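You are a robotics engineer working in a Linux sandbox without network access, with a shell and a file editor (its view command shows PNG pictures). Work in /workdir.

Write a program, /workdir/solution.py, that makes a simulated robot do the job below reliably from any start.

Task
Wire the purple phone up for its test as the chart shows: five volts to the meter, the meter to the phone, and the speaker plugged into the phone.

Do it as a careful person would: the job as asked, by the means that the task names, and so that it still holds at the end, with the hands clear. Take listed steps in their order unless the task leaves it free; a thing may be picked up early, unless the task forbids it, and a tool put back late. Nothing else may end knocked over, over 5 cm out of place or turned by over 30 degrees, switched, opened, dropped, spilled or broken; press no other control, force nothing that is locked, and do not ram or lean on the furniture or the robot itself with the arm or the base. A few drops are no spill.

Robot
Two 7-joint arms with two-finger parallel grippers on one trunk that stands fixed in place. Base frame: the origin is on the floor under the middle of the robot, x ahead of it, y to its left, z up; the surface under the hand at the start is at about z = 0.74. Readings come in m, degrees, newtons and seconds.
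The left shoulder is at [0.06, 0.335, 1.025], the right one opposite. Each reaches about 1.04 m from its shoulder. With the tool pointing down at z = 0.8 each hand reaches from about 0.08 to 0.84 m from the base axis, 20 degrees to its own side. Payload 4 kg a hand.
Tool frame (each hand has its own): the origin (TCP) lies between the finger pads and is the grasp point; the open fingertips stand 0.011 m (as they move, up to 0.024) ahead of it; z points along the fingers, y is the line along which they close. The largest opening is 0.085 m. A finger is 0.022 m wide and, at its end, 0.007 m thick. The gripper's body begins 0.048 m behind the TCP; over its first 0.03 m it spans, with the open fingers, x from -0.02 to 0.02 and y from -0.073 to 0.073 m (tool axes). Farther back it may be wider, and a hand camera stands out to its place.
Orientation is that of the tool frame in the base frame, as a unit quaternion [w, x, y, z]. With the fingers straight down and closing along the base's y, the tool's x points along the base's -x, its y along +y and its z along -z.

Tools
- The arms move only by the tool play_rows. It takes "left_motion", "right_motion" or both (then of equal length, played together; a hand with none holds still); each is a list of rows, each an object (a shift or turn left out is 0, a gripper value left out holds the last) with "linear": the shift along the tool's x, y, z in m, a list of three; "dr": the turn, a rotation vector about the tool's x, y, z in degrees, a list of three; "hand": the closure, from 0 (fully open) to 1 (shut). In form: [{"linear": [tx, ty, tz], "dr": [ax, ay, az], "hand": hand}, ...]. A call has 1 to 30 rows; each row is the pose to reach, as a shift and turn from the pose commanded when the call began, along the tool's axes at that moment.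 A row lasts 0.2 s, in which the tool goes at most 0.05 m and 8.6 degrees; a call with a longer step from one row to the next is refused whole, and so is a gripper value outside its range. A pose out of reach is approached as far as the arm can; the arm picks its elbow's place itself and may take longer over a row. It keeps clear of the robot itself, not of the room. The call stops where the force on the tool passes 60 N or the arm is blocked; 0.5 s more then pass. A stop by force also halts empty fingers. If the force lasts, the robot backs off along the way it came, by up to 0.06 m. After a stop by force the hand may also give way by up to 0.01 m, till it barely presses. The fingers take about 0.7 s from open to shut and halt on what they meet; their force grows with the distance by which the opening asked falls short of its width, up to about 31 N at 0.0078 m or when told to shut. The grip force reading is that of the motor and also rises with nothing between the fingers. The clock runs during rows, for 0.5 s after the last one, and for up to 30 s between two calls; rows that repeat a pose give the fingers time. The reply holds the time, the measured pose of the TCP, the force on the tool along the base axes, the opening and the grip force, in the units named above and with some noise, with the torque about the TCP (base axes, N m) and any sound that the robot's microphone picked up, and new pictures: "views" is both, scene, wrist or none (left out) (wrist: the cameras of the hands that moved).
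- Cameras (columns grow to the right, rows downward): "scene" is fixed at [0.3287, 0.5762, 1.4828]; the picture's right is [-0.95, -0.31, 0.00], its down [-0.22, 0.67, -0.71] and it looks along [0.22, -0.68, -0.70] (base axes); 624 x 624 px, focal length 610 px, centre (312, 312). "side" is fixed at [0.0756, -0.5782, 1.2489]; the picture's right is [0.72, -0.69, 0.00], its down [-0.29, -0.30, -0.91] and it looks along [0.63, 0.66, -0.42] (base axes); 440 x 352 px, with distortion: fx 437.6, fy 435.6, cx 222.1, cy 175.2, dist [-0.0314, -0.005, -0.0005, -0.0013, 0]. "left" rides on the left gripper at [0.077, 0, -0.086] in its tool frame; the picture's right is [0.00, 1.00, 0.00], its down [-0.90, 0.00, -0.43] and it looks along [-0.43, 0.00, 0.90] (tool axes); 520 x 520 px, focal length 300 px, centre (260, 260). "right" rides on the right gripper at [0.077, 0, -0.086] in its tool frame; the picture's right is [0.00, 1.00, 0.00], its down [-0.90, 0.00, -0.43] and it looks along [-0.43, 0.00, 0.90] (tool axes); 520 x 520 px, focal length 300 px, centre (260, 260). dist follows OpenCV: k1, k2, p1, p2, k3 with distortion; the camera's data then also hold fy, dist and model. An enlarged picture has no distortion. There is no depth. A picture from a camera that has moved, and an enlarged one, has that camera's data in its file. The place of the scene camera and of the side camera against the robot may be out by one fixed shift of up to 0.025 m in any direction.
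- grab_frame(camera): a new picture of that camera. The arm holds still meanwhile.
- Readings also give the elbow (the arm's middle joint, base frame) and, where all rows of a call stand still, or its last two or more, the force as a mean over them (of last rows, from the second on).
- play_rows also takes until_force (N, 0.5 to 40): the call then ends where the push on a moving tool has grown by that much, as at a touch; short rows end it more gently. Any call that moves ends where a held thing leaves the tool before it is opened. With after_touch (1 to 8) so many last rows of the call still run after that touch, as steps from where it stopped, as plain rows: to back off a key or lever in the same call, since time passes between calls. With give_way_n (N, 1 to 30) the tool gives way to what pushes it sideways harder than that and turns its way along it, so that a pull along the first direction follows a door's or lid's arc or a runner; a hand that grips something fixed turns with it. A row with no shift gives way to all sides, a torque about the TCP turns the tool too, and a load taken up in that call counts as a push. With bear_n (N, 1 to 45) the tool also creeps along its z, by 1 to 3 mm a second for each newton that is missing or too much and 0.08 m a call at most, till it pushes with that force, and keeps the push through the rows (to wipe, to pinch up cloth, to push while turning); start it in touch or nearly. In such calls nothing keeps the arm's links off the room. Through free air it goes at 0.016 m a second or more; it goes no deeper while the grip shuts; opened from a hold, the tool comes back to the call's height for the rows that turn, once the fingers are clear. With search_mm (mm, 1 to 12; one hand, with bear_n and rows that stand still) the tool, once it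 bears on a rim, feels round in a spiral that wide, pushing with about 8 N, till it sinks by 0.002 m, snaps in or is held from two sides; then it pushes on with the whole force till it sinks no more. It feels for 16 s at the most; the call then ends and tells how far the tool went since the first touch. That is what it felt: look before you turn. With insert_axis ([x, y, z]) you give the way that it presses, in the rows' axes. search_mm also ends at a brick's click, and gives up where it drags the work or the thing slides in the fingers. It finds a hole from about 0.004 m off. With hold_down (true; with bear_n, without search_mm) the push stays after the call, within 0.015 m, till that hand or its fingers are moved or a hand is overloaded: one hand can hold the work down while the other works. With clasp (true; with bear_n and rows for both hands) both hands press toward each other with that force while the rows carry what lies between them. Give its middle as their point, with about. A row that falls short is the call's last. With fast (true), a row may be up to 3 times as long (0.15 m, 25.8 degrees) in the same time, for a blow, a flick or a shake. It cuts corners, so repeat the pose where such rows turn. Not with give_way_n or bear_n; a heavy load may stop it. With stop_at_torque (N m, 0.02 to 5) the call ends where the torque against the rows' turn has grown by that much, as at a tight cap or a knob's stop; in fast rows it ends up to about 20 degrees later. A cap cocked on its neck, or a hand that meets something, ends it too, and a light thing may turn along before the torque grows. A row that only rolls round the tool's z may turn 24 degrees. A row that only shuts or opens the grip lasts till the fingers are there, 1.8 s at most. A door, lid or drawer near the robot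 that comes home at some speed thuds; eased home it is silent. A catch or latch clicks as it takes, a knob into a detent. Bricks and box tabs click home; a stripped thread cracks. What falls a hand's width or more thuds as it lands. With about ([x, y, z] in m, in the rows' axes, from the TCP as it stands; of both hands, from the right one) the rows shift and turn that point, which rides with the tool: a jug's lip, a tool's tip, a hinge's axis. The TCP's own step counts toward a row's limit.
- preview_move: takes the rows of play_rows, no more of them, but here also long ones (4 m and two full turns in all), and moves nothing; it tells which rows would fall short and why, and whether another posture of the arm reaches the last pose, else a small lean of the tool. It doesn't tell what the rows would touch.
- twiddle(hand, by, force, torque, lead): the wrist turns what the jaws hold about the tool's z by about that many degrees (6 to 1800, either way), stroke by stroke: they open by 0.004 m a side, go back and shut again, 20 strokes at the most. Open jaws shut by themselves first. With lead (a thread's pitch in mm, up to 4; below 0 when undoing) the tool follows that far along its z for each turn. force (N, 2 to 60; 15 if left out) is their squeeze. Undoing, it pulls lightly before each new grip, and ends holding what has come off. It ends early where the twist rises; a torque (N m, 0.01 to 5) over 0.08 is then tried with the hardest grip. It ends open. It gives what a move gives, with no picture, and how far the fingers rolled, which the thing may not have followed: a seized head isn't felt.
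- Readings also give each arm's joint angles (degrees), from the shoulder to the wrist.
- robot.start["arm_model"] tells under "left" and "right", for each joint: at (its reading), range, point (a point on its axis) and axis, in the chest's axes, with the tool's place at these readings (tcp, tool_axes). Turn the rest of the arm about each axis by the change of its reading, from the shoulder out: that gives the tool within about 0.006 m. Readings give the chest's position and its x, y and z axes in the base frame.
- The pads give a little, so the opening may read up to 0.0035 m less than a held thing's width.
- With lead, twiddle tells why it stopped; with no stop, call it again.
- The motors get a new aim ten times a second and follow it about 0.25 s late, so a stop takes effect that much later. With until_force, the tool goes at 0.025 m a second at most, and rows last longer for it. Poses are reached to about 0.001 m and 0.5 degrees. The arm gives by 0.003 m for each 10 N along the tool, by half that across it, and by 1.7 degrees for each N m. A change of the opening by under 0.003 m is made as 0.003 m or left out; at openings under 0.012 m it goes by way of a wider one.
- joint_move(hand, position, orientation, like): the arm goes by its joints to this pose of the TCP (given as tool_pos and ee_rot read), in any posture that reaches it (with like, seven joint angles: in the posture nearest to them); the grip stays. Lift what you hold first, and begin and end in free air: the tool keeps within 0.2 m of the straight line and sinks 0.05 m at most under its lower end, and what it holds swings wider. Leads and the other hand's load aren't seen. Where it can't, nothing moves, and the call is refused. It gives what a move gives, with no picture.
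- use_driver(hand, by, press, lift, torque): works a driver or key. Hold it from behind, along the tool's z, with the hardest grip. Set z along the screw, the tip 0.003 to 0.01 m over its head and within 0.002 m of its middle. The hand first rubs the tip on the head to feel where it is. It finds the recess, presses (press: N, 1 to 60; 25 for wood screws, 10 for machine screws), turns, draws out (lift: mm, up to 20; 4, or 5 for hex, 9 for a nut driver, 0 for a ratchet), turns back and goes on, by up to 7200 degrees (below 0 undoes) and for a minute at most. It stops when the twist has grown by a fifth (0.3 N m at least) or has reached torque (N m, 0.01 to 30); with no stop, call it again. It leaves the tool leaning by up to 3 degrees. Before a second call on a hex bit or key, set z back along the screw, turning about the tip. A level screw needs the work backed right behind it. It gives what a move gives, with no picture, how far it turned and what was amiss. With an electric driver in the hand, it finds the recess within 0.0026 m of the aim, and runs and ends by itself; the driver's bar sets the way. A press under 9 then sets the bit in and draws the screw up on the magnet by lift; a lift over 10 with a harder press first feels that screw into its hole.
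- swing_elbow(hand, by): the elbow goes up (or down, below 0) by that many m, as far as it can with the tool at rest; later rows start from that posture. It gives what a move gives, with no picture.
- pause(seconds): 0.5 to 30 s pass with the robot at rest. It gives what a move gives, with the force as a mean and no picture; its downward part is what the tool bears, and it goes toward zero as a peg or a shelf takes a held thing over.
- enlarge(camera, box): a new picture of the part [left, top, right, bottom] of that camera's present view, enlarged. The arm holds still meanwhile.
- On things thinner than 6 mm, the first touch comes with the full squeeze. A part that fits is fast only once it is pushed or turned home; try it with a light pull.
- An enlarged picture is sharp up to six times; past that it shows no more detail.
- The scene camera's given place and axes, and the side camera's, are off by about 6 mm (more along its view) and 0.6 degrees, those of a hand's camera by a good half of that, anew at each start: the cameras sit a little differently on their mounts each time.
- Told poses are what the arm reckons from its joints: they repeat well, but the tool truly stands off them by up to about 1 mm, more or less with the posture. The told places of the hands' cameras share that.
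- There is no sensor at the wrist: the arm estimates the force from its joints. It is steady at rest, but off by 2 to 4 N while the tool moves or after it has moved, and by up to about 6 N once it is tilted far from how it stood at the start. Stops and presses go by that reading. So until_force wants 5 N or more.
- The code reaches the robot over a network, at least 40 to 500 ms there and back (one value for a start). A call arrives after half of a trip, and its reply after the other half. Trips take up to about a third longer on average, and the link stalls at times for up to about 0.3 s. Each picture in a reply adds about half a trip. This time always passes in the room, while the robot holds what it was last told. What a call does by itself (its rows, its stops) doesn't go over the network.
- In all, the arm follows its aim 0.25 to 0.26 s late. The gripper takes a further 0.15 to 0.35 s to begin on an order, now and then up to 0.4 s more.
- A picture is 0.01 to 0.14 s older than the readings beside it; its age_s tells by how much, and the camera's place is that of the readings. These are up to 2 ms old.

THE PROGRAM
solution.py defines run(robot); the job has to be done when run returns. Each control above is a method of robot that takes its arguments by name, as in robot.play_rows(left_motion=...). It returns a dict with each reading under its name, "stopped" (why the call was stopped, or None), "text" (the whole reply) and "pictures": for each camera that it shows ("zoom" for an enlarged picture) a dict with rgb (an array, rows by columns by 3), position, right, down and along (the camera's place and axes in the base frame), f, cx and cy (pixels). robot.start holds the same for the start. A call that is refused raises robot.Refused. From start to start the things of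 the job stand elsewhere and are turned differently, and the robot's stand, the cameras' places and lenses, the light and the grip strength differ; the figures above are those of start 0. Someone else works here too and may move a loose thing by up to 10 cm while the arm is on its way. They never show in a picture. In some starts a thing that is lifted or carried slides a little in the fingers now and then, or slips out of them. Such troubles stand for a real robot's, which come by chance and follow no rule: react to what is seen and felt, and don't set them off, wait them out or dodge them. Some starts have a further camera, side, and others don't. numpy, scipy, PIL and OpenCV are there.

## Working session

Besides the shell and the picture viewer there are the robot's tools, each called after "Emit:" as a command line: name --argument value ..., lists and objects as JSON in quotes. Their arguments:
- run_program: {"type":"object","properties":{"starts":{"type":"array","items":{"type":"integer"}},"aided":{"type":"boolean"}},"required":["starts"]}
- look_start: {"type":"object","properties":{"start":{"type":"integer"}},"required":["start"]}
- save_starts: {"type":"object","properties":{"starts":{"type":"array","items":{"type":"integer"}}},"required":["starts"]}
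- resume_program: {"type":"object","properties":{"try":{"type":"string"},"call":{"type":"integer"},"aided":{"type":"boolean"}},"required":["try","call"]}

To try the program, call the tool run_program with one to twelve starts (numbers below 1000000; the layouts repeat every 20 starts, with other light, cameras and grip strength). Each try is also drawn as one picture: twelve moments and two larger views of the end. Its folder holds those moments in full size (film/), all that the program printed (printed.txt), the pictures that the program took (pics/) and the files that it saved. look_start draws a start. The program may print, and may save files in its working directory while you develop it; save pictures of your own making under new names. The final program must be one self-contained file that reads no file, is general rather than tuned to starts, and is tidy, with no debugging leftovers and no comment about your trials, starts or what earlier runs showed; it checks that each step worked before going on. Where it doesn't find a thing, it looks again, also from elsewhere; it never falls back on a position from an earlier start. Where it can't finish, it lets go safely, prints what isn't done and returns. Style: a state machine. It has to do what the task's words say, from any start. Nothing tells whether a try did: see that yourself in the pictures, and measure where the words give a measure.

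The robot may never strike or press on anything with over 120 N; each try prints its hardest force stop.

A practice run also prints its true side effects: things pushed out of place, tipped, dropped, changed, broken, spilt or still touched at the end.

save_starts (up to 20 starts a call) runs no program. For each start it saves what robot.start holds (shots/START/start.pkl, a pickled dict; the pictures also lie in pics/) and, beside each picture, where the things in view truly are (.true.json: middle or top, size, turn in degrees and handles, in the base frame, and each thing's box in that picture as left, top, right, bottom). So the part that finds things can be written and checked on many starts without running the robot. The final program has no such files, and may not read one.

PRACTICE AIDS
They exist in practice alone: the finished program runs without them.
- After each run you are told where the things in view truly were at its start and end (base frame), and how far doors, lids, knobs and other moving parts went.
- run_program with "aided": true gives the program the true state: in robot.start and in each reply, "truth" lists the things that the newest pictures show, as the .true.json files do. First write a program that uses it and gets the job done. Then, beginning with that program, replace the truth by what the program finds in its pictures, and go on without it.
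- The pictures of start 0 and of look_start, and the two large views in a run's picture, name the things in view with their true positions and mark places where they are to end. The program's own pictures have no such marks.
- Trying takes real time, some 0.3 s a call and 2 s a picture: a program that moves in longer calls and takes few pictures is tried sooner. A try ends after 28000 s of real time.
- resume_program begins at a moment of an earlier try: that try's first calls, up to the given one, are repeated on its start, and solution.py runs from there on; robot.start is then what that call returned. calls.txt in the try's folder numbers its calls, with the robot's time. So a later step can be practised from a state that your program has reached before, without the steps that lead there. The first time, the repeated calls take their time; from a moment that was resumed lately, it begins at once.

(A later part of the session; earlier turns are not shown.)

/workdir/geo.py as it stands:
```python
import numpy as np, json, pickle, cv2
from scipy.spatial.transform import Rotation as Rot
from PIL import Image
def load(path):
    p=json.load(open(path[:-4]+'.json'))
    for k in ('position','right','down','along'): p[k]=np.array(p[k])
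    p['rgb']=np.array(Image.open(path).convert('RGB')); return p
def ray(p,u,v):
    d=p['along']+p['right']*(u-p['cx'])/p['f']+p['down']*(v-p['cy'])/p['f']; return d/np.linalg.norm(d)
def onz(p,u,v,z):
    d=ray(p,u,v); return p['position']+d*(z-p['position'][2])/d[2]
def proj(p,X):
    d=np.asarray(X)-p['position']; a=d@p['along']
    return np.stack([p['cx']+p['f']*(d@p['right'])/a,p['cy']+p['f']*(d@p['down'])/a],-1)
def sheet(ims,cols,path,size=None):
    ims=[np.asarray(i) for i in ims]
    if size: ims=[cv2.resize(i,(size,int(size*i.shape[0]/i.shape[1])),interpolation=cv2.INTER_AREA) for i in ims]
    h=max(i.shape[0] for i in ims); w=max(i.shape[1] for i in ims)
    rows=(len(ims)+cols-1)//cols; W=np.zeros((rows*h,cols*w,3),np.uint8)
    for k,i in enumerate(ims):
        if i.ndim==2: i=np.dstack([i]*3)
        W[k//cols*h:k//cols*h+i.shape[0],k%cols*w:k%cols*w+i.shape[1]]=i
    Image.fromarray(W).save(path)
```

Emit:
run_program --starts '[0]'

```text
start 0: the program ran to its end; ended at 23 s after 32 calls; force stops 0; side effects: none; picture: runs/002_start0/film.png
truly, at the start (base frame, m): red lead middle [0.48, 0.266, 0.742]; red barrel plug middle [0.572, 0.259, 0.745], turned -128.0 degrees; red barrel plug middle [0.511, 0.179, 0.745], turned -128.0 degrees; white lead middle [0.44, 0.044, 0.742]; wide white plug middle [0.533, 0.02, 0.744], turned -138.0 degrees; narrow white plug middle [0.454, -0.049, 0.744], turned -138.0 degrees; green lead middle [0.447, -0.169, 0.743]; green jack plug middle [0.478, -0.103, 0.745], turned -94.0 degrees; yellow foam pad middle [0.355, -0.336, 0.744], turned -99.0 degrees; silver pressure plate middle [0.518, -0.367, 0.745], turned -101.0 degrees
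truly, at the end (base frame, m): red lead middle [0.48, 0.266, 0.742]; red barrel plug middle [0.572, 0.259, 0.745], turned -128.0 degrees; red barrel plug middle [0.511, 0.179, 0.745], turned -128.0 degrees; white lead middle [0.44, 0.044, 0.742]; wide white plug middle [0.533, 0.02, 0.744], turned -138.0 degrees; narrow white plug middle [0.454, -0.049, 0.744], turned -138.0 degrees; green lead middle [0.447, -0.169, 0.743]; green jack plug middle [0.478, -0.103, 0.745], turned -94.0 degrees; yellow foam pad middle [0.355, -0.336, 0.744], turned -99.0 degrees; silver pressure plate middle [0.518, -0.367, 0.745], turned -101.0 degrees; green rubber bed middle [0.338, -0.43, 0.744], turned -103.0 degrees; gold phone body middle [0.5, -0.46, 0.744], turned -100.0 degrees
les: [-69.3, 15.4, -73.5, 90.1, 14.8, 85.6, 175.3]
left_elbow: [0.0879, 0.4319, 1.432]
right_tool_pos: [0.5874, 0.1799, 0.8053]
right_ee_rot: [0.26, 0.093, 0.961, -0.024]
right_wrist_force: [-1.7, 0.7, 0.3]
right_ft_torque: [-0.1, -0.19, 0.07]
right_gripper_width: 0.0852
right_gripper_force: 0.0
right_joint angles: [55.1, 63.2, -0.2, 53.6, 34.4, 55.0, 95.6]
right_elbow: [0.2789, -0.0249, 1.2151]
right joints allow a turn about the tool's z of: [310.0, -90.0]
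chest position: [-0.0001, -0.0001, 1.0247]
chest axes: [[1.0, 0.0, 0.0], [0.0, 1.0, 0.0001], [0.0, -0.0001, 1.0]]
{'position': array([0.4794, 0.2004, 0.8407]), 'right': array([0.1911, 0.9816, 0.0022]), 'down': array([ 0.5527, -0.1094,  0.8262]), 'along': array([ 0.8111, -0.1567, -0.5634]), 'f': 866.7, 'cx': 262.9, 'cy': 80.9, 'age_s': 0.026, 'rgb': (520, 520, 3)}
2.89 times; it has an f, cx and cy of its own
{'position': array([0.4795, 0.2005, 0.8409]), 'right': array([0.1911, 0.9816, 0.0025]), 'down': array([ 0.5526, -0.1096,  0.8262]), 'along': array([ 0.8112, -0.1565, -0.5634]), 'f': 1733.4, 'cx': 265.8, 'cy': -98.2, 'age_s': 0.035, 'rgb': (520, 520, 3)}
right [0.     0.0004 0.0005] 0.37 None [44.2, 64.7, -14.1, 41.5, 13.4, 74.8, 95.9]
{'position': array([0.4446, 0.2179, 0.9006]), 'right': array([ 0.5029,  0.8644, -0.001 ]), 'down': array([ 0.7793, -0.4529,  0.4331]), 'along': array([ 0.3739, -0.2186, -0.9013]), 'f': 1200.1, 'cx': 264.0, 'cy': 248.0, 'age_s': 0.033, 'rgb': (520, 520, 3)}
right [ 0.     -0.0004 -0.001 ] 0.53 None [28.8, 51.4, -14.5, 72.4, 12.9, 57.5, 105.0]
{'position': array([0.4667, 0.0575, 0.8989]), 'right': array([0.5014, 0.8653, 0.0029]), 'down': array([ 0.7815, -0.4543,  0.4276]), 'along': array([ 0.3712, -0.2122, -0.904 ]), 'f': 1200.1, 'cx': 260.0, 'cy': 248.0, 'age_s': 0.022, 'rgb': (520, 520, 3)}
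right [ 0.0007 -0.0003  0.0004] 0.5 None [25.6, 40.7, -15.3, 96.1, 14.1, 45.3, 102.9]
{'position': array([ 0.3883, -0.0114,  0.9007]), 'right': array([ 0.4958,  0.8684, -0.0084]), 'down': array([ 0.7859, -0.4446,  0.4298]), 'along': array([ 0.3695, -0.2196, -0.9029]), 'f': 1200.1, 'cx': 252.0, 'cy': 252.0, 'age_s': 0.036, 'rgb': (520, 520, 3)}
right [-0.0008  0.     -0.0005] 0.29 None [18.7, 39.6, -14.7, 98.5, 13.2, 43.5, 110.2]
{'position': array([ 0.4111, -0.065 ,  0.9013]), 'right': array([0.5019, 0.865 , 0.0027]), 'down': array([ 0.7806, -0.4542,  0.4296]), 'along': array([ 0.3728, -0.2135, -0.9031]), 'f': 1200.1, 'cx': 256.0, 'cy': 248.0, 'age_s': 0.039, 'rgb': (520, 520, 3)}
```

```bash
cd /workdir; ls runs/002_start0 runs/002_start0/*/; head -c 1500 runs/002_start0/printed.txt; cat runs/002_start0/calls.txt | head; python3 -c "
from geo import *
import glob
f=sorted(glob.glob('runs/002_start0/pics/*.png')); print(f)
ims=[load(x)['rgb'][::-1,::-1] for x in f]
sheet([ims[i] for i in range(len(ims)) if 'scene' not in f[i] and 'side' not in f[i]][-20:-8],4,'v/a.png')
sheet([ims[i] for i in range(len(ims)) if 'zoom' in f[i]][-4:],4,'v/b.png')
"
```

```text
runs/002_start0:
calls.txt
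film
film.png
pics
printed.txt
solution.py

runs/002_start0/film/:
00_0s.png
01_5s.png
02_5s.png
03_11s.png
04_11s.png
05_16s.png
06_16s.png
07_22s.png
08_22s.png
09_23s.png
10_23s.png
11_23s.png

runs/002_start0/pics/:
000_left.json
000_left.png
000_right.json
000_right.png
000_scene.json
000_scene.png
000_side.json
000_side.png
005_right.json
005_right.png
006_zoom.json
006_zoom.png
007_right.json
007_right.png
008_zoom.json
008_zoom.png
011_right.json
011_right.png
012_zoom.json
012_zoom.png
013_right.json
013_right.png
014_zoom.json
014_zoom.png
018_right.json
018_right.png
019_zoom.json
019_zoom.png
020_right.json
020_right.png
021_zoom.json
021_zoom.png
024_right.json
024_right.png
025_zoom.json
025_zoom.png
027_right.json
027_right.png
028_zoom.json
028_zoom.png
030_right.json
030_right.png
031_zoom.json
031_zoom.png
034_right.json
034_right.png
035_zoom.json
035_zoom.png
036_scene.json
036_scene.png
left [-0.0003 -0.0001  0.0004] 0.28 None [-69.8, 15.4, -73.8, 90.1, 14.6, 85.5, 175.5]
right [-0.0004  0.0012  0.0002] 0.22 None [47.2, 33.1, 10.1, 108.9, 44.0, 25.0, 91.3]
right [ 0.0008 -0.0014 -0.0009] 0.26 None [51.5, 39.8, 16.8, 111.0, 49.2, 16.4, 83.0]
time_s: 5.5
left_tool_pos: [0.3999, 0.3998, 1.1001]
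left_ee_rot: [0.0, 0.0, 1.0, 0.0]
left_wrist_force: [2.3, 1.1, 0.1]
left_ft_torque: [0.05, 0.37, 0.14]
left_gripper_width: 0.0852
left_gripper_force: 0.0
left_joint angles: [-69.3, 15.4, -73.5, 90.1, 14.8, 85.6, 175.3]
left_elbow: [0.0879, 0.4319, 1.432]
right_tool_pos: [0.5367, -0.0869, 0.8111]
right_ee_rot: [0.259, 0.091, 0.961, -0.024]
right_wrist_force: [-0.7, 0.9, -0.2]
right_ft_torque: [-0.25, -0.14, 0.13]
right_gripper_width: 0.0852
right_gripper_force: 0.1
right_joint angles: [51.5, 39.8, 16.8, 111.0, 49.2, 16.4, 83.0]
right_elbow: [0.233, -0.1218, 1.347]
right joints allow a turn about the tool's z of: [360.0, -110.0]
chest position: [-0.0001, 0.0, 1.0247]
chest axes: [[1.0, 0.0, 0.0], [0.0, 1.0, 0.0], [0.0,1 2.5 s play_rows
2 4.4 s play_rows
3 5.5 s play_rows
4 5.7 s grab_frame
5 5.9 s enlarge
6 6.3 s grab_frame
7 6.6 s enlarge
8 8.2 s play_rows
9 9.4 s play_rows
10 9.6 s grab_frame
['runs/002_start0/pics/000_left.png', 'runs/002_start0/pics/000_right.png', 'runs/002_start0/pics/000_scene.png', 'runs/002_start0/pics/000_side.png', 'runs/002_start0/pics/005_right.png', 'runs/002_start0/pics/006_zoom.png', 'runs/002_start0/pics/007_right.png', 'runs/002_start0/pics/008_zoom.png', 'runs/002_start0/pics/011_right.png', 'runs/002_start0/pics/012_zoom.png', 'runs/002_start0/pics/013_right.png', 'runs/002_start0/pics/014_zoom.png', 'runs/002_start0/pics/018_right.png', 'runs/002_start0/pics/019_zoom.png', 'runs/002_start0/pics/020_right.png', 'runs/002_start0/pics/021_zoom.png', 'runs/002_start0/pics/024_right.png', 'runs/002_start0/pics/025_zoom.png', 'runs/002_start0/pics/027_right.png', 'runs/002_start0/pics/028_zoom.png', 'runs/002_start0/pics/030_right.png', 'runs/002_start0/pics/031_zoom.png', 'runs/002_start0/pics/034_right.png', 'runs/002_start0/pics/035_zoom.png',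 'runs/002_start0/pics/036_scene.png']
```

View /workdir/v/a.png

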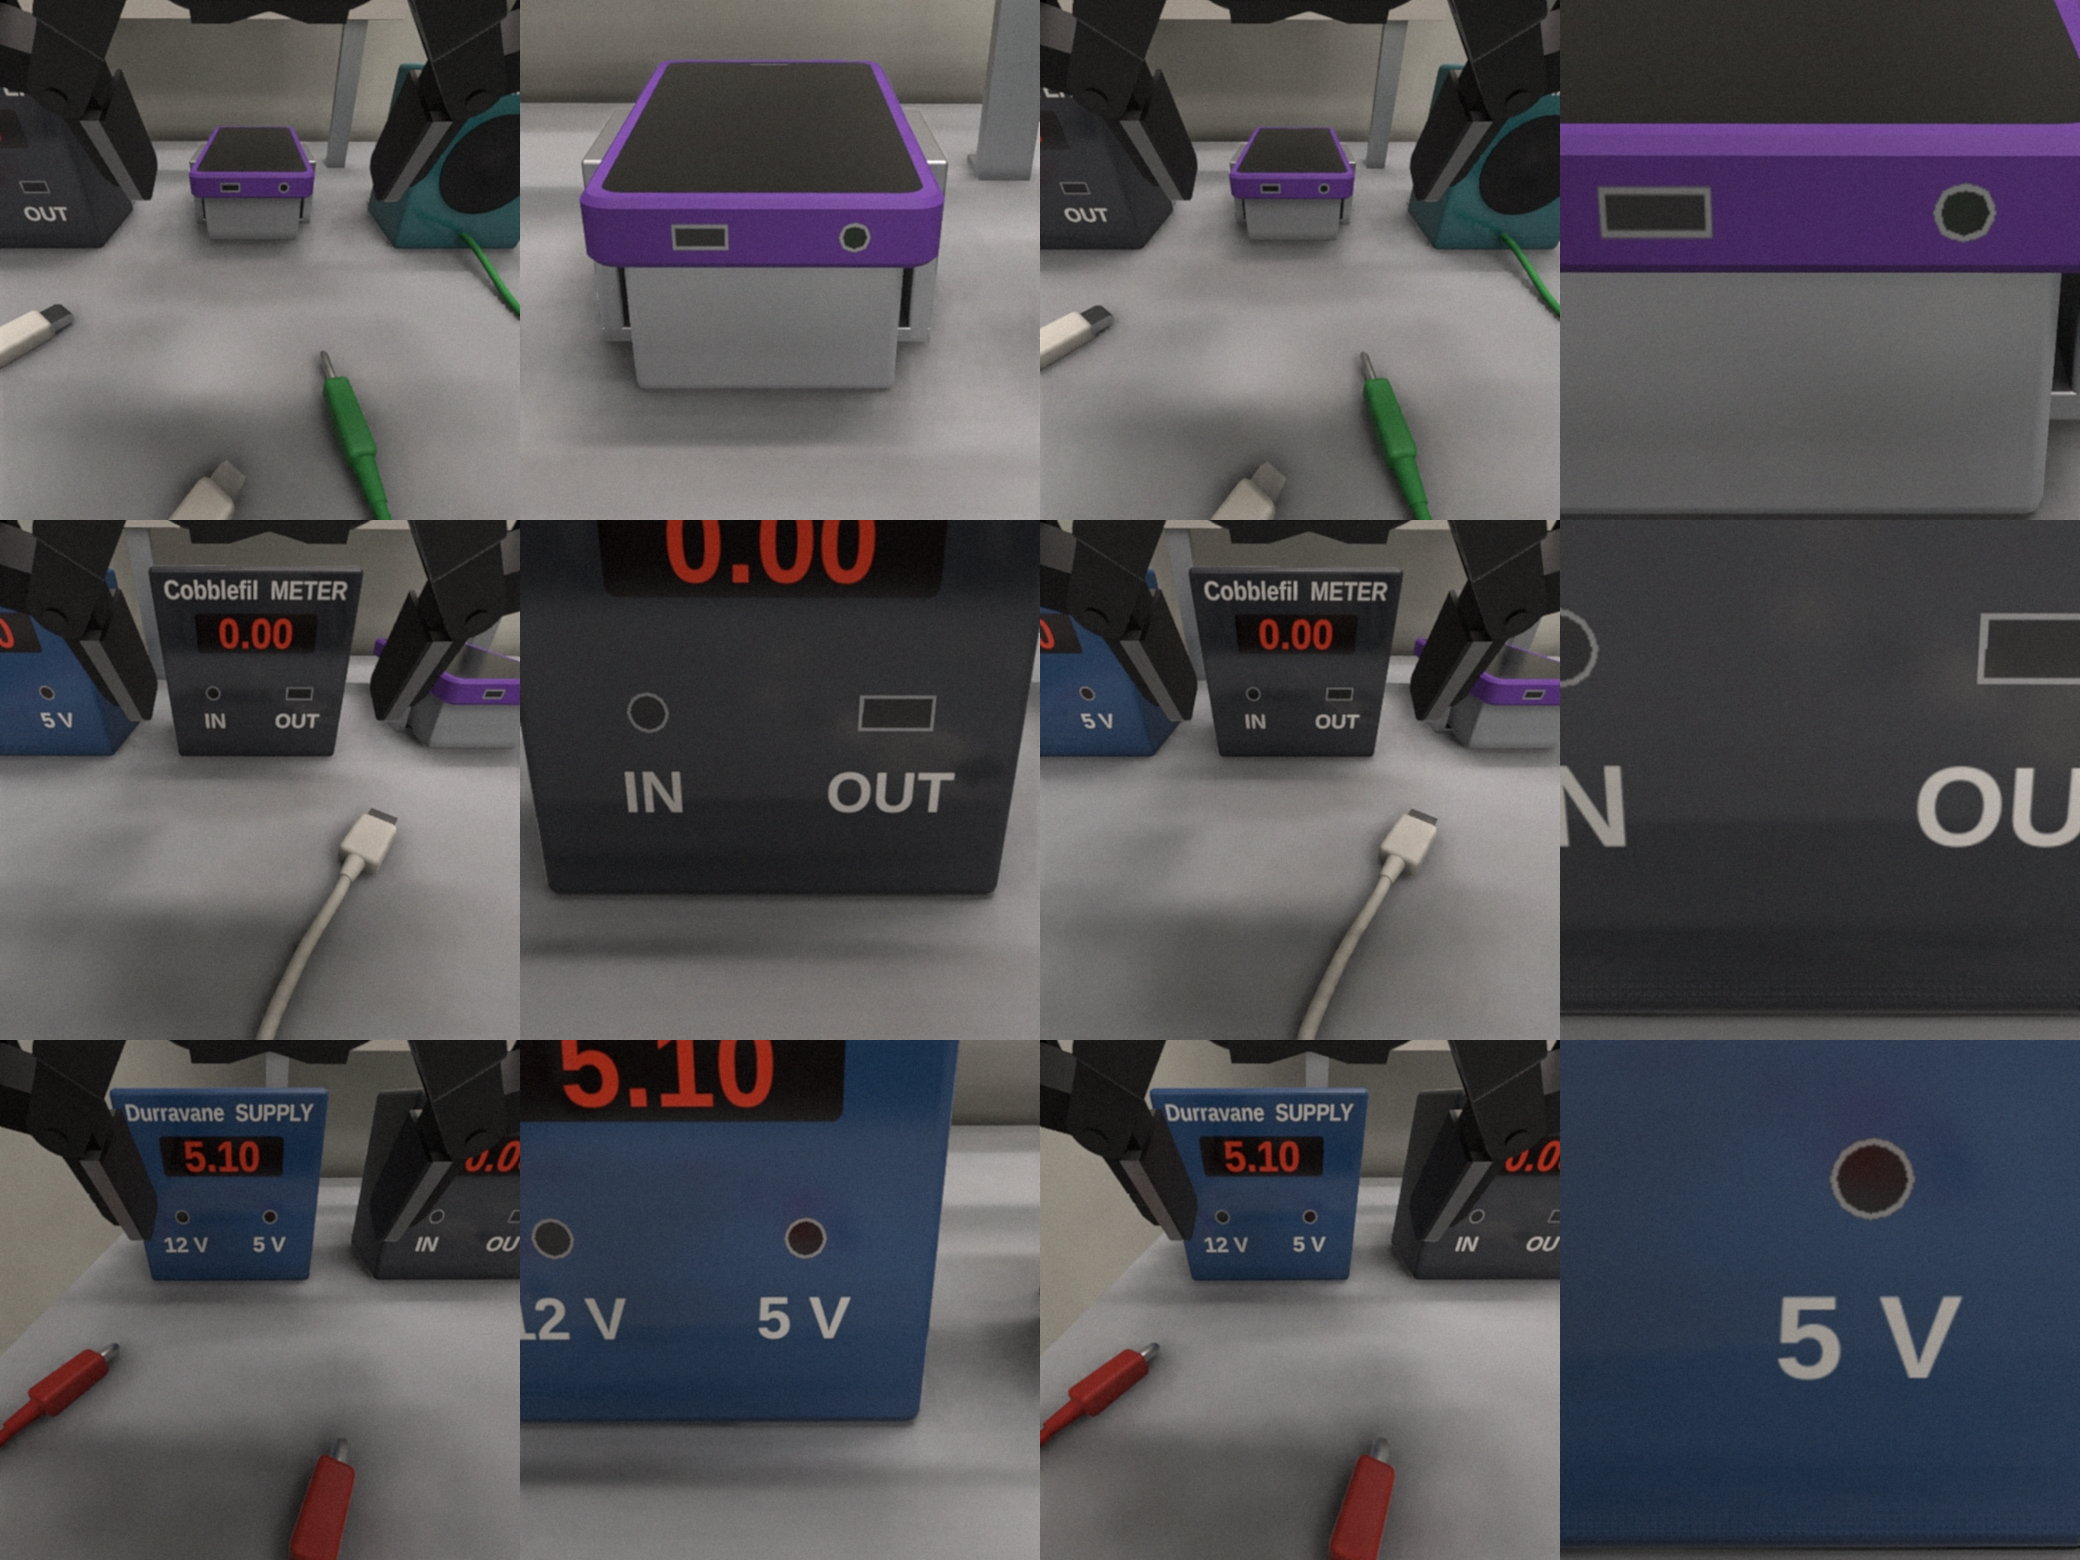

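View /workdir/v/b.png

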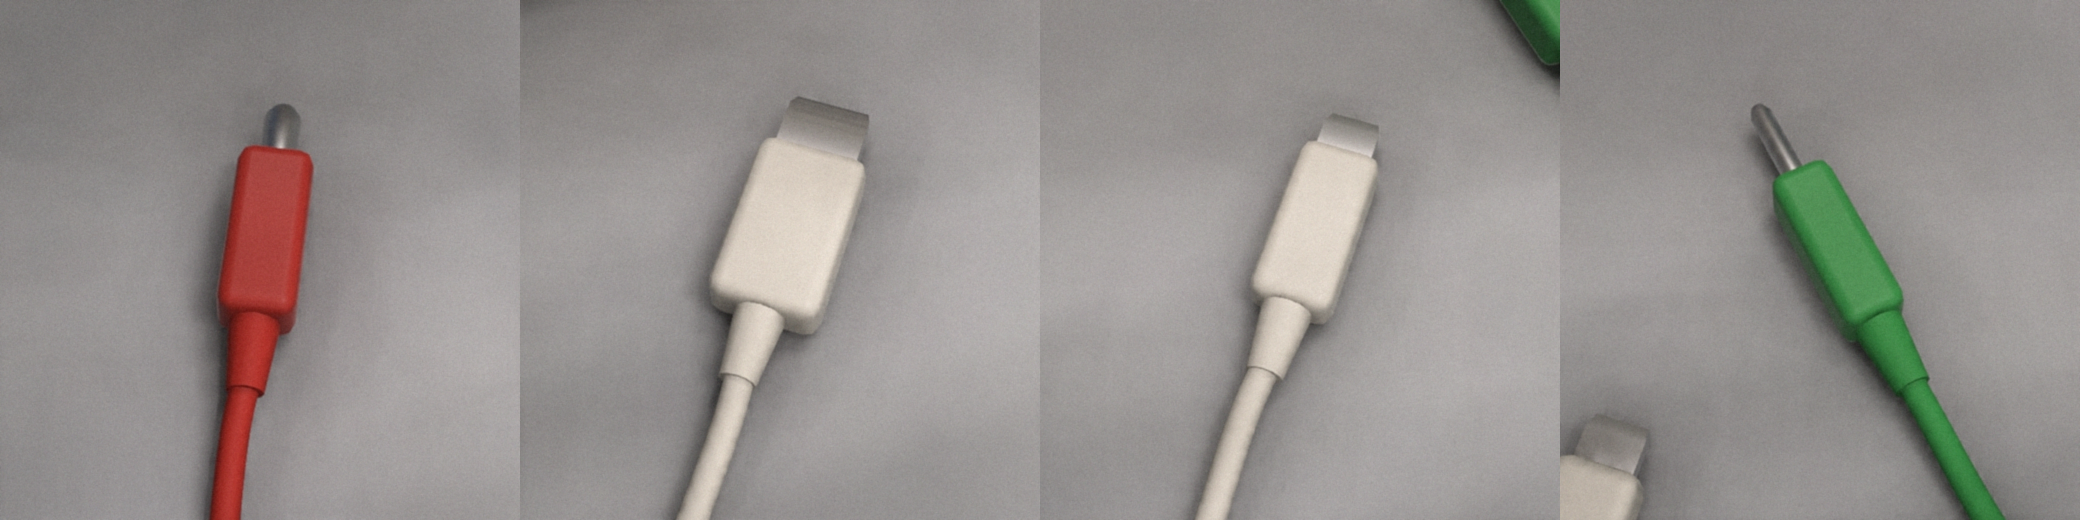

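```bash
cd /workdir; python3 - <<'E'
from geo import *
def tri(obs):
    A=np.zeros((3,3));b=np.zeros(3)
    for p,u,v in obs:
        d=ray(p,u,v);M=np.eye(3)-np.outer(d,d);A+=M;b+=M@p['position']
    X=np.linalg.solve(A,b); return X.round(4),[ (proj(p,X)-[u,v]).round(1) for p,u,v in obs]
P=lambda n:load(f'runs/002_start0/pics/{n}.png')
f=lambda n,u,v:(P(n),520-u,520-v)
print('usbc',tri([f('006_zoom',180,237),f('011_right',494,173)]))
print('out',tri([f('012_zoom',377,193),f('005_right',35,187)]))
print('in',tri([f('012_zoom',128,192),f('018_right',436,176)]))
print('5v',tri([f('019_zoom',286,198),f('011_right',47,172)]))
E
cat > base.py <<'E'
import numpy as np, os, sys
from scipy.spatial.transform import Rotation as Rot
def quat2R(q): return Rot.from_quat([q[1],q[2],q[3],q[0]]).as_matrix()
def toolR(yaw,tilt):
    return (Rot.from_euler('z',yaw,degrees=True)*Rot.from_euler('y',180-tilt,degrees=True)).as_matrix()
class B:
    def __init__(s,robot): s.r=robot; s.last=robot.start
    def pose(s,h): return np.array(s.last[h+'_tool_pos']),quat2R(s.last[h+'_ee_rot'])
    def go(s,h,p,R,hand=None,views='none',step=.04,**k):
        p0,R0=s.pose(h); d=R0.T@(np.array(p)-p0); rv=Rot.from_matrix(R0.T@R).as_rotvec(degrees=True)
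        n=min(30,int(max(np.linalg.norm(d)/step,np.linalg.norm(rv)/8,1))+1)
        rows=[dict(linear=(d*(i+1)/n).tolist(),dr=(rv*(i+1)/n).tolist()) for i in range(n)]
        if hand is not None:
            for r in rows: r['hand']=hand
        s.last=s.r.play_rows(**{h+'_motion':rows},views=views,**k)
        p1,R1=s.pose(h); print(h,np.round(p1-p,4),round(Rot.from_matrix(R1.T@R).magnitude()*57.3,2),s.last['stopped'],s.last[h+'_joint angles'],s.last[h+'_wrist_force'],s.last[h+'_gripper_width'])
        return s.last
    def grip(s,h,c):
        s.last=s.r.play_rows(**{h+'_motion':[dict(hand=c)]*2}); print('grip',c,s.last[h+'_gripper_width'],s.last[h+'_gripper_force'])
    def zoom(s,h,X,w):
        p=s.r.grab_frame(camera=h)['pictures'][h]; d=np.array(X)-p['position']; a=d@p['along']
        u,v=p['cx']+p['f']*(d@p['right'])/a,p['cy']+p['f']*(d@p['down'])/a
        u=int(np.clip(u,w/2,520-w/2)); v=int(np.clip(v,w/2,520-w/2))
        return s.r.enlarge(camera=h,box=[u-w//2,v-w//2,u+w//2,v+w//2])
E
cat base.py > solution.py; cat >> solution.py <<'E'
def run(robot):
    b=B(robot)
    T=np.array([.45,-.05,.95])
    b.go('right',T,toolR(0,0))
    # left camera looks along -y, level
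    Rl=toolR(-90,64.5); b.go('left',[.45,.25,1.0],toolR(-45,30)); b.go('left',[.45,.15,1.0],Rl)
    for c in (0,.5,.7,.86,1):
        b.grip('right',c); robot.grab_frame(camera='right')
        if c in (0,.86): b.zoom('left',T+[0,0,.06],260)
    b.go('right',T,toolR(80,0)); b.go('right',T,toolR(90,0))
    for c in (0,.5,.7,.86):
        b.grip('right',c); b.zoom('left',T+[0,0,.06],260)
    b.zoom('left',T,90)
    print(b.last['text'])
E
```

```text
usbc (array([ 0.5913, -0.0804,  0.786 ]), [array([0.2, 2.2]), array([ 0.1, -0.7])])
out (array([0.6109, 0.0267, 0.7861]), [array([-0. , -0.4]), array([0. , 0.1])])
in (array([0.6213, 0.0737, 0.7857]), [array([-0. , -1.1]), array([-0.1,  0.4])])
5v (array([0.6374, 0.1642, 0.7863]), [array([-0.1,  2.8]), array([-0.2, -0.9])])
```

Emit:
run_program --starts '[0]'

```text
start 0: the program ran to its end; ended at 32 s after 33 calls; force stops 0; side effects: none; picture: runs/003_start0/film.png
truly, at the start (base frame, m): red lead middle [0.48, 0.266, 0.742]; red barrel plug middle [0.572, 0.259, 0.745], turned -128.0 degrees; red barrel plug middle [0.511, 0.179, 0.745], turned -128.0 degrees; white lead middle [0.44, 0.044, 0.742]; wide white plug middle [0.533, 0.02, 0.744], turned -138.0 degrees; narrow white plug middle [0.454, -0.049, 0.744], turned -138.0 degrees; green lead middle [0.447, -0.169, 0.743]; green jack plug middle [0.478, -0.103, 0.745], turned -94.0 degrees; yellow foam pad middle [0.355, -0.336, 0.744], turned -99.0 degrees; silver pressure plate middle [0.518, -0.367, 0.745], turned -101.0 degrees
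truly, at the end (base frame, m): red lead middle [0.48, 0.266, 0.742]; red barrel plug middle [0.572, 0.259, 0.745], turned -128.0 degrees; red barrel plug middle [0.511, 0.179, 0.745], turned -128.0 degrees; white lead middle [0.44, 0.044, 0.742]; wide white plug middle [0.533, 0.02, 0.744], turned -138.0 degrees; narrow white plug middle [0.454, -0.049, 0.744], turned -138.0 degrees; green lead middle [0.447, -0.169, 0.743]; green jack plug middle [0.478, -0.103, 0.745], turned -94.0 degrees; yellow foam pad middle [0.355, -0.336, 0.744], turned -99.0 degrees; silver pressure plate middle [0.518, -0.367, 0.745], turned -101.0 degrees; green rubber bed middle [0.338, -0.43, 0.744], turned -103.0 degrees
right [ 0.      0.0007 -0.0004] 0.11 None [17.9, 31.1, -28.1, 87.0, 15.6, 65.9, 130.9] [1.3, 0.0, 0.2] 0.0852
left [0.0003 0.0001 0.0003] 0.19 None [-69.7, 41.6, -101.6, 119.5, 44.5, 45.5, 175.5] [1.7, 1.5, 0.1] 0.0852
left [-0.0015  0.0186  0.0003] 10.92 None [-15.3, 114.6, -175.4, 117.2, 83.0, 117.5, 175.3] [1.9, 2.5, 0.5] 0.0852
grip 0 0.0852 0.1
grip 0.5 0.0423 0.0
grip 0.7 0.0252 0.1
grip 0.86 0.0123 0.1
grip 1 0.0 22.8
right [-0.0004  0.0001 -0.0001] 0.15 None [-3.3, 61.2, -92.4, 86.5, 61.4, 93.7, 175.2] [-1.2, 0.6, 0.0] 0.0
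right [ 0.     -0.0002 -0.0002] 0.61 None [2.6, 79.4, -117.4, 86.3, 79.5, 117.4, 175.6] [0.1, 0.7, -0.5] 0.0
grip 0 0.0849 0.2
grip 0.5 0.0432 0.0
grip 0.7 0.0261 0.1
grip 0.86 0.012 0.0
time_s: 31.1
left_tool_pos: [0.4485, 0.1686, 1.0003]
left_ee_rot: [0.358, 0.564, 0.668, -0.327]
left_wrist_force: [1.9, 1.7, 0.8]
left_mean force: [2.05, 1.87, 0.92]
left_ft_torque: [0.24, 0.21, 0.05]
left_gripper_width: 0.0852
left_gripper_force: 0.0
left_joint angles: [-15.3, 114.6, -175.3, 117.1, 83.0, 117.4, 175.5]
left_elbow: [0.424, 0.449, 0.85]
right_tool_pos: [0.4499, -0.05, 0.9501]
right_ee_rot: [-0.001, -0.705, 0.709, 0.002]
right_wrist_force: [-1.0, -0.2, 0.2]
right_mean force: [-1.01, -0.2, 0.22]
right_ft_torque: [-0.09, -0.14, 0.2]
right_gripper_width: 0.012
right_gripper_force: 0.0
right_joint angles: [2.6, 79.2, -117.3, 86.5, 79.5, 117.3, 175.4]
right_elbow: [0.4722, -0.326, 1.1089]
right joints allow a turn about the tool's z of: [360.0, 0.0]
chest position: [-0.0001, 0.0, 1.0247]
chest axes: [[1.0, 0.0, 0.0], [0.0, 1.0, 0.0], [0.0, 0.0, 1.0]]
```

```bash
cd /workdir; python3 -c "
from geo import *
import glob
f=sorted(glob.glob('runs/003_start0/pics/*.png')); 
z=[x for x in f if 'zoom' in x]; r=[x for x in f if 'right' in x][1:]; print(z,r)
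ims=[load(x)['rgb'][::-1,::-1] for x in z+[r[3]]]
sheet([(255*(i/255.)**.6).astype('uint8') for i in ims],4,'v/a.png')
"
```

```text
['runs/003_start0/pics/008_zoom.png', 'runs/003_start0/pics/017_zoom.png', 'runs/003_start0/pics/025_zoom.png', 'runs/003_start0/pics/029_zoom.png', 'runs/003_start0/pics/032_zoom.png', 'runs/003_start0/pics/035_zoom.png', 'runs/003_start0/pics/037_zoom.png'] ['runs/003_start0/pics/006_right.png', 'runs/003_start0/pics/010_right.png', 'runs/003_start0/pics/013_right.png', 'runs/003_start0/pics/015_right.png', 'runs/003_start0/pics/019_right.png']
```

View /workdir/v/a.png

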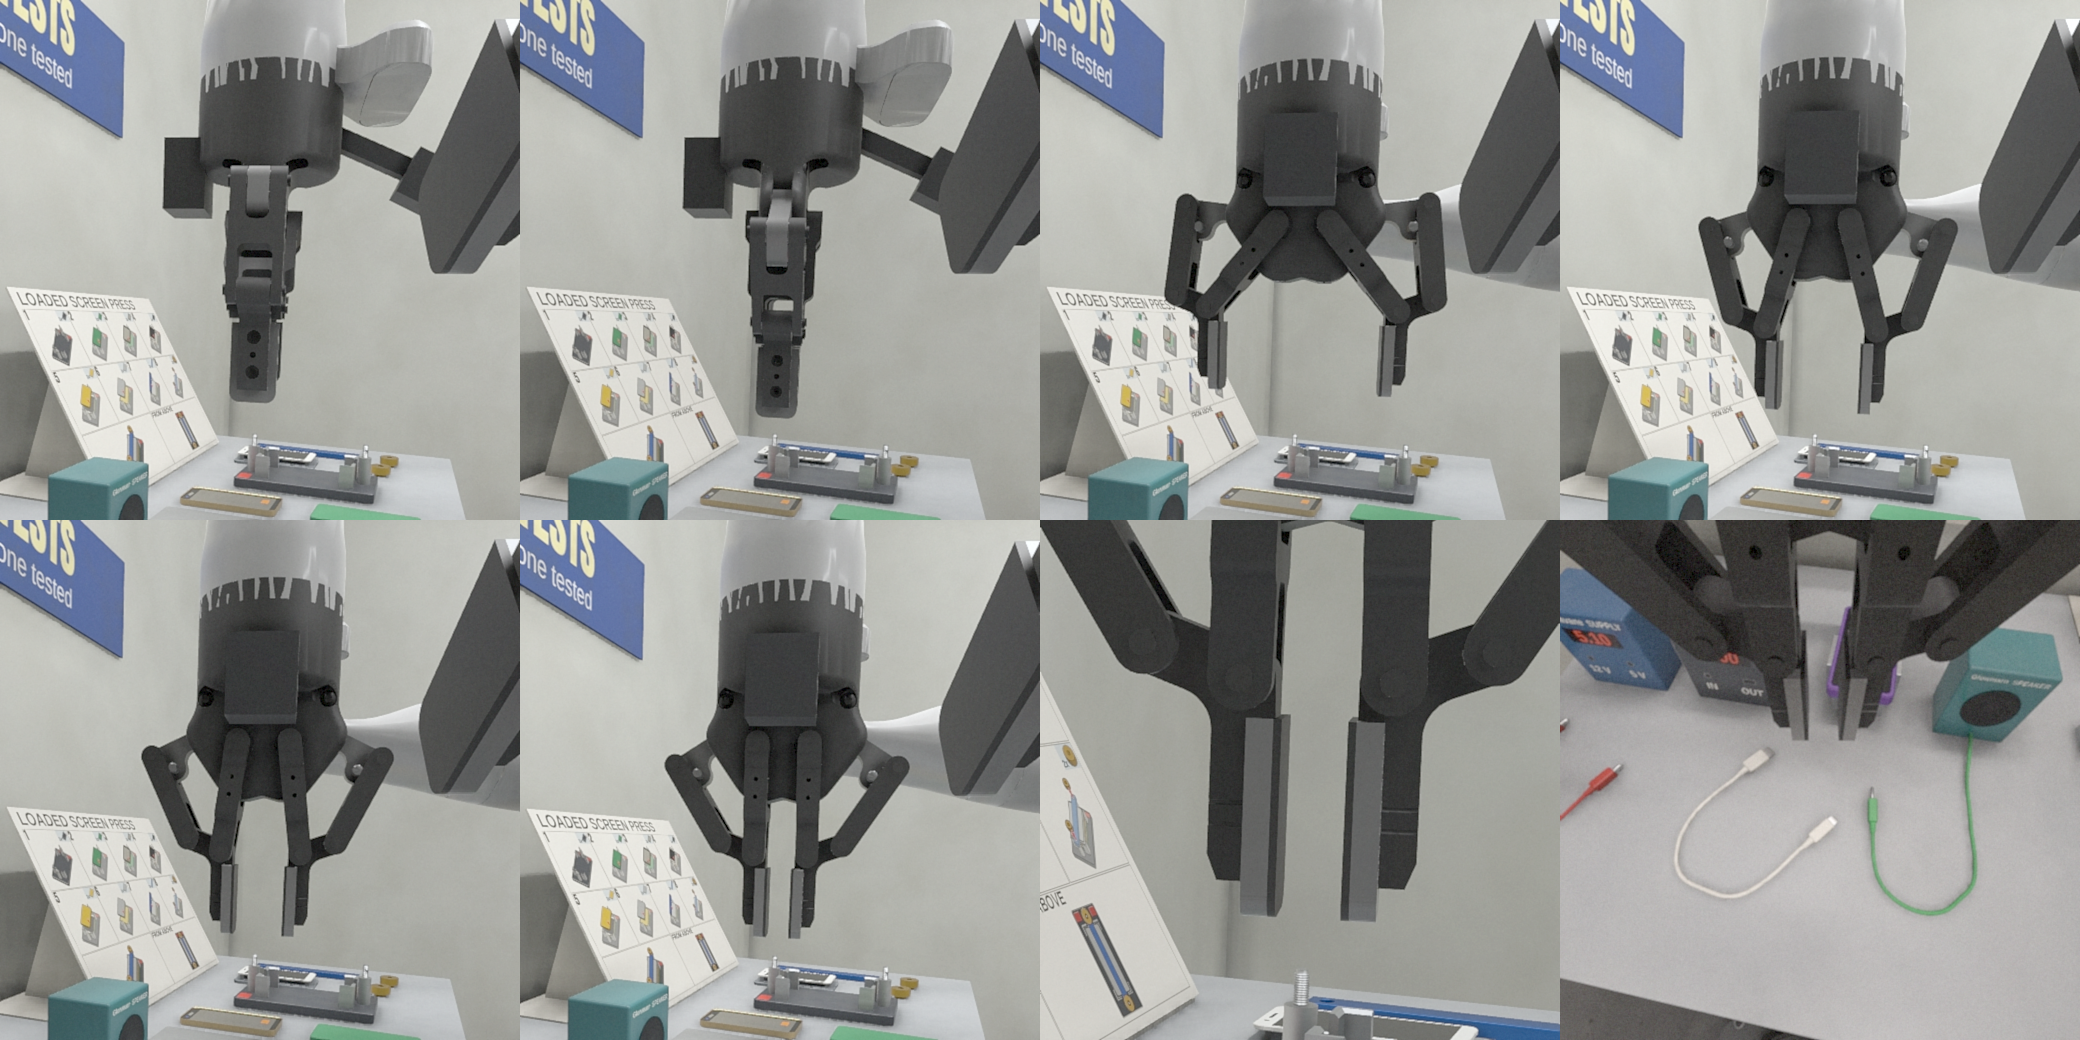

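```bash
cd /workdir; python3 - <<'E'
from geo import *
from base import toolR
T=np.array([.45,-.05,.95])
def ortho(n,R,ax,off):
    p=load(f'runs/003_start0/pics/{n}_zoom.png')
    a=np.arange(-.125,.125,.0004); z=np.arange(-.18,.04,.0004)
    A,Z=np.meshgrid(a,z); Q=np.zeros(A.shape+(3,)); Q[...,ax]=A; Q[...,1-ax]=off; Q[...,2]=Z
    uv=proj(p,Q@R.T+T).astype('f4')-.5
    im=cv2.remap((255*(p['rgb']/255.)**.6).astype('uint8'),uv[...,0],uv[...,1],cv2.INTER_LINEAR)
    ov=im.copy()
    for k in range(-12,13,2):
        x=int(round((k*.01+.125)/.0004)); cv2.line(ov,(x,0),(x,999),(255,0,0),1); cv2.putText(im,str(k*10),(x+1,12),0,.35,(255,255,0))
    for k in range(-18,5,2):
        y=int(round((k*.01+.18)/.0004)); cv2.line(ov,(0,y),(999,y),(255,0,0),1); cv2.putText(im,str(k*10),(0,y-2),0,.35,(255,255,0))
    return cv2.addWeighted(im,.65,ov,.35,0)
sheet([ortho('017',toolR(0,0),0,0.014),ortho('032',toolR(90,0),1,-0.014),ortho('025',toolR(90,0),1,-0.014)],3,'v/a.png')
E
```

```text
(no output)
```

View /workdir/v/a.png

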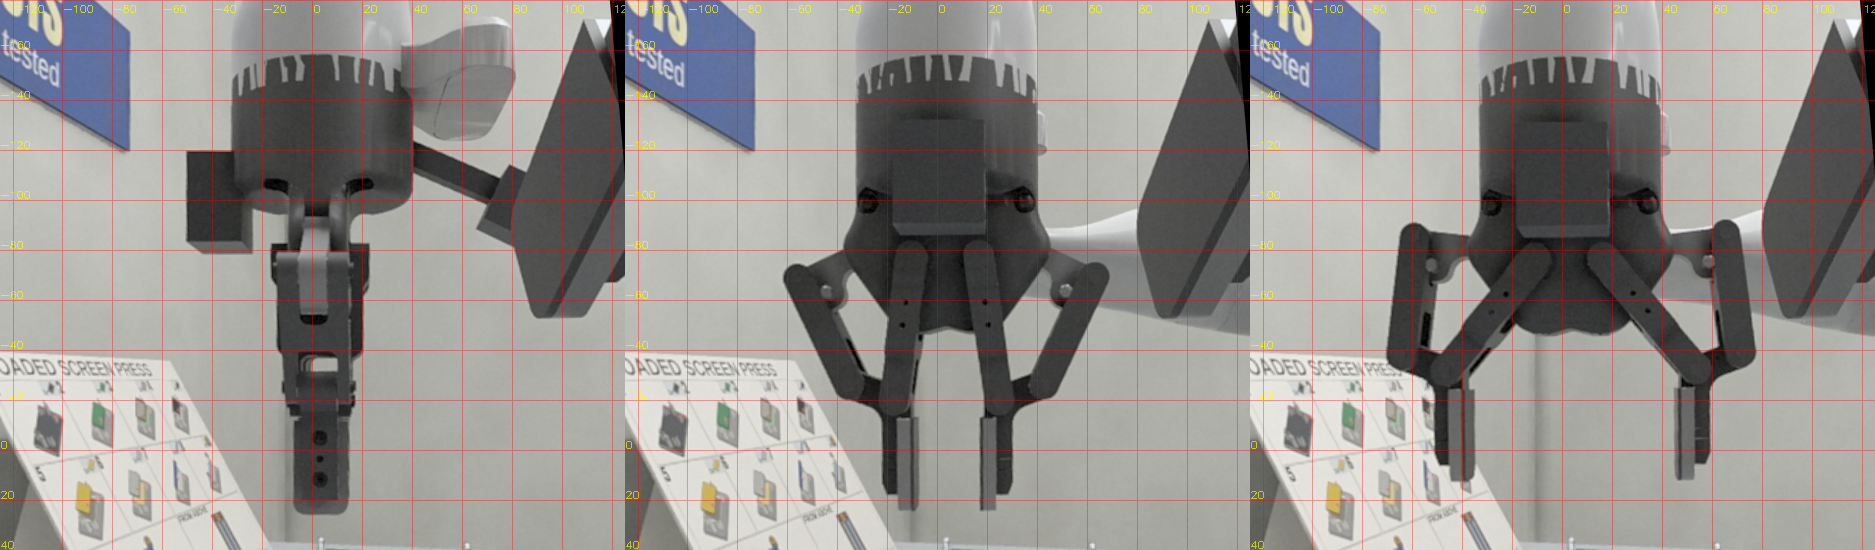

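```bash
cd /workdir; cat >> base.py <<'E'
class Kin:
    def __init__(s,start,h):
        m=start['arm_model'][h]; s.at=np.array(m['at']); s.lim=np.array(m['range']); C=np.array(start['chest axes']).T; c=np.array(start['chest position'])
        s.pt=np.array(m['point'])@C.T+c; s.ax=np.array(m['axis'])@C.T; s.ax/=np.linalg.norm(s.ax,axis=1)[:,None]
        s.tcp=C@np.array(m['tcp'])+c; s.R=Rot.from_matrix(C@np.array(m['tool_axes']).T).as_matrix(); s.side=1 if h=='left' else -1
    def fk(s,q):
        R=np.eye(3); t=np.zeros(3); P=[];A=[]
        Rs=Rot.from_rotvec(s.ax*(np.array(q)-s.at)[:,None],degrees=True).as_matrix()
        for i in range(7):
            P.append(R@s.pt[i]+t); A.append(R@s.ax[i]); t=t+R@(s.pt[i]-Rs[i]@s.pt[i]); R=R@Rs[i]
        return R@s.tcp+t,R@s.R,np.array(P),np.array(A)
    def swivel(s,P):
        d=P[5]-P[1]; d/=np.linalg.norm(d); up=np.array([0,0,1.])-d*d[2]; up/=np.linalg.norm(up); out=np.cross(up,d)*s.side; e=P[3]-P[1]
        return np.degrees(np.arctan2(e@out,e@up))
    def ik(s,p,R,sw,q0):
        from scipy.optimize import least_squares
        def f(q):
            a,b,P,A=s.fk(q); return np.r_[(a-p)*300,Rot.from_matrix(b@R.T).as_rotvec(degrees=True),(s.swivel(P)-sw)*.3]
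        r=least_squares(f,q0); q=(r.x+180)%360-180
        return q,np.abs(r.fun).max()
E
python3 - <<'E'
from base import *
import pickle
s=pickle.load(open('shots/0/start.pkl','rb'))
for h in ('left','right'):
    k=Kin(s,h); q=np.array(k.at); print(h,k.swivel(k.fk(q)[2]))
    for p,yaw,tilt in [((.4,.25*k.side,1.15),0,0),((.572,.259,.765),-38,10),((.62,.16,.8),-6,10),((.72,.16,.8),-6,10),((.57,.16,.83),-6,30),((.35,.17,.765),37,10),((.57,-.08,.8),-11,10),((.69,-.156,.765),30,10),((.42,-.08,.765),-17,10)]:
        for sw in (25,45):
            q,e=k.ik(np.array(p),toolR(yaw,tilt),sw,[0 if h=='left' else 0,40,-30,80,20,60,150]); 
            qf=q.copy(); qf[4]+=180; qf[5]*=-1; qf[6]+=180; qf=(qf+180)%360-180
            print(p,yaw,tilt,sw,q.round(),qf[4:].round(),round(e,2))
E
```

```text
left 4.300764936158462
(0.4, 0.25, 1.15) 0 0 25 [-44.  17. -77.  81.  16.  95. 149.] [-164.  -95.  -31.] 0.0
(0.4, 0.25, 1.15) 0 0 45 [-45.  28. -95.  81.  28. 100. 135.] [-152. -100.  -45.] 0.0
(0.572, 0.259, 0.765) -38 10 25 [ -16.   49.  -33.  100.   37.   32. -178.] [-143.  -32.    2.] 0.0
(0.572, 0.259, 0.765) -38 10 45 [-27.  59. -55. 100.  62.  45. 163.] [-118.  -45.  -17.] 0.0
(0.62, 0.16, 0.8) -6 10 25 [ -0.  51. -32.  86.  39.  44. 139.] [-141.  -44.  -41.] 0.0
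(0.62, 0.16, 0.8) -6 10 45 [-10.  59. -54.  86.  61.  56. 126.] [-119.  -56.  -54.] 0.0
(0.72, 0.16, 0.8) -6 10 25 [  3.  60. -28.  61.  31.  56. 153.] [-149.  -56.  -27.] 0.0
(0.72, 0.16, 0.8) -6 10 45 [ -4.  66. -49.  60.  53.  63. 143.] [-127.  -63.  -37.] 0.0
(0.57, 0.16, 0.83) -6 30 25 [ -3.  41. -38. 116.  95.  31.  78.] [ -85.  -31. -102.] 0.0
(0.57, 0.16, 0.83) -6 30 45 [-15.  52. -61. 116. 100.  50.  81.] [-80. -50. -99.] 0.0
(0.35, 0.17, 0.765) 37 10 25 [ 10.  41. -38. 131.  72.  36.  35.] [-108.  -36. -145.] 0.0
(0.35, 0.17, 0.765) 37 10 45 [ -2.  53. -60. 130.  80.  55.  28.] [-100.  -55. -152.] 0.0
(0.57, -0.08, 0.8) -11 10 25 [ 28.  58. -29.  67.  36.  55. 128.] [-144.  -55.  -52.] 0.0
(0.57, -0.08, 0.8) -11 10 45 [ 20.  64. -50.  67.  57.  64. 118.] [-123.  -64.  -62.] 0.0
(0.69, -0.156, 0.765) 30 10 25 [ 43.  86. 108.   1. -99.  85. 108.] [ 81. -85. -72.] 4.27
(0.69, -0.156, 0.765) 30 10 45 [ 43.  86. 108.   1. -99.  85. 108.] [ 81. -85. -72.] 4.27
(0.42, -0.08, 0.765) -17 10 25 [ 33.  51. -32.  94.  49.  41. 106.] [-131.  -41.  -74.] 0.0
(0.42, -0.08, 0.765) -17 10 45 [ 22.  60. -53.  94.  68.  55.  95.] [-112.  -55.  -85.] 0.0
right 14.21797890613126
(0.4, -0.25, 1.15) 0 0 25 [-44.  17. -77.  81.  16.  95. 149.] [-164.  -95.  -31.] 0.0
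(0.4, -0.25, 1.15) 0 0 45 [-45.  28. -95.  81.  28. 100. 135.] [-152. -100.  -45.] 0.0
(0.572, 0.259, 0.765) -38 10 25 [ 55.  86. 109.   1. -99.  89.  89.] [ 81. -89. -91.] 4.75
(0.572, 0.259, 0.765) -38 10 45 [ 55.  86. 109.   1. -99.  89.  89.] [ 81. -89. -91.] 4.75
(0.62, 0.16, 0.8) -6 10 25 [ 40.  73. -24.  28.  31.  76. 122.] [-149.  -76.  -58.] 0.0
(0.62, 0.16, 0.8) -6 10 45 [ 36.  76. -44.  27.  52.  80. 118.] [-128.  -80.  -62.] 0.0
(0.72, 0.16, 0.8) -6 10 25 [  41.   84.  109.    1. -101.   83.  134.] [ 79. -83. -46.] 5.42
(0.72, 0.16, 0.8) -6 10 45 [  41.   84.  109.    1. -101.   83.  134.] [ 79. -83. -46.] 5.42
(0.57, 0.16, 0.83) -6 30 25 [ 43.  60. -28.  64.  61.  60.  86.] [-119.  -60.  -94.] 0.0
(0.57, 0.16, 0.83) -6 30 45 [ 35.  66. -50.  64.  79.  71.  82.] [-101.  -71.  -98.] 0.0
(0.35, 0.17, 0.765) 37 10 25 [ 45.  53. -31.  88.  45.  42. 121.] [-135.  -42.  -59.] 0.0
(0.35, 0.17, 0.765) 37 10 45 [ 35.  62. -52.  87.  66.  55. 109.] [-114.  -55.  -71.] 0.0
(0.57, -0.08, 0.8) -11 10 25 [ 11.  50. -32.  87.  43.  48. 107.] [-137.  -48.  -73.] 0.0
(0.57, -0.08, 0.8) -11 10 45 [  1.  59. -54.  87.  63.  60.  96.] [-117.  -60.  -84.] 0.0
(0.69, -0.156, 0.765) 30 10 25 [  1.  60. -28.  70.  30.  47. 177.] [-150.  -47.   -3.] 0.0
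(0.69, -0.156, 0.765) 30 10 45 [ -7.  67. -49.  69.  53.  56. 165.] [-127.  -56.  -15.] 0.0
(0.42, -0.08, 0.765) -17 10 25 [ 17.  45. -35. 113.  61.  38.  69.] [-119.  -38. -111.] 0.0
(0.42, -0.08, 0.765) -17 10 45 [  5.  56. -57. 113.  75.  56.  59.] [-105.  -56. -121.] 0.0
```

```bash
cd /workdir; python3 - <<'E'
from geo import *
out=[]
for n,c,yaw,top in [('025',(.511,.179),-38,.751),('028',(.533,.02),-48,.749),('031',(.454,-.049),-48,.748),('035',(.478,-.103),-4,.7495)]:
    p=load(f'runs/002_start0/pics/{n}_zoom.png'); e=np.array([np.cos(np.radians(yaw)),np.sin(np.radians(yaw)),0]); l=np.cross([0,0,1],e)
    a=np.arange(-.04,.03,.0001); b=np.arange(.015,-.015,-.0001); A,Bb=np.meshgrid(a,b)
    X=np.array([*c,top])+A[...,None]*e+Bb[...,None]*l; uv=proj(p,X).astype('f4')-.5
    im=cv2.remap(p['rgb'],uv[...,0],uv[...,1],cv2.INTER_LINEAR); ov=im.copy()
    for k in range(-40,30,5): x=(k+40)*10; cv2.line(ov,(x,0),(x,999),(0,0,255)); cv2.putText(im,str(k),(x+1,12),0,.35,(255,255,0))
    for k in range(-15,15,5): y=(15-k)*10; cv2.line(ov,(0,y),(999,y),(0,0,255))
    out.append(cv2.addWeighted(im,.75,ov,.25,0))
sheet(out,2,'v/a.png')
E
```

```text
(no output)
```

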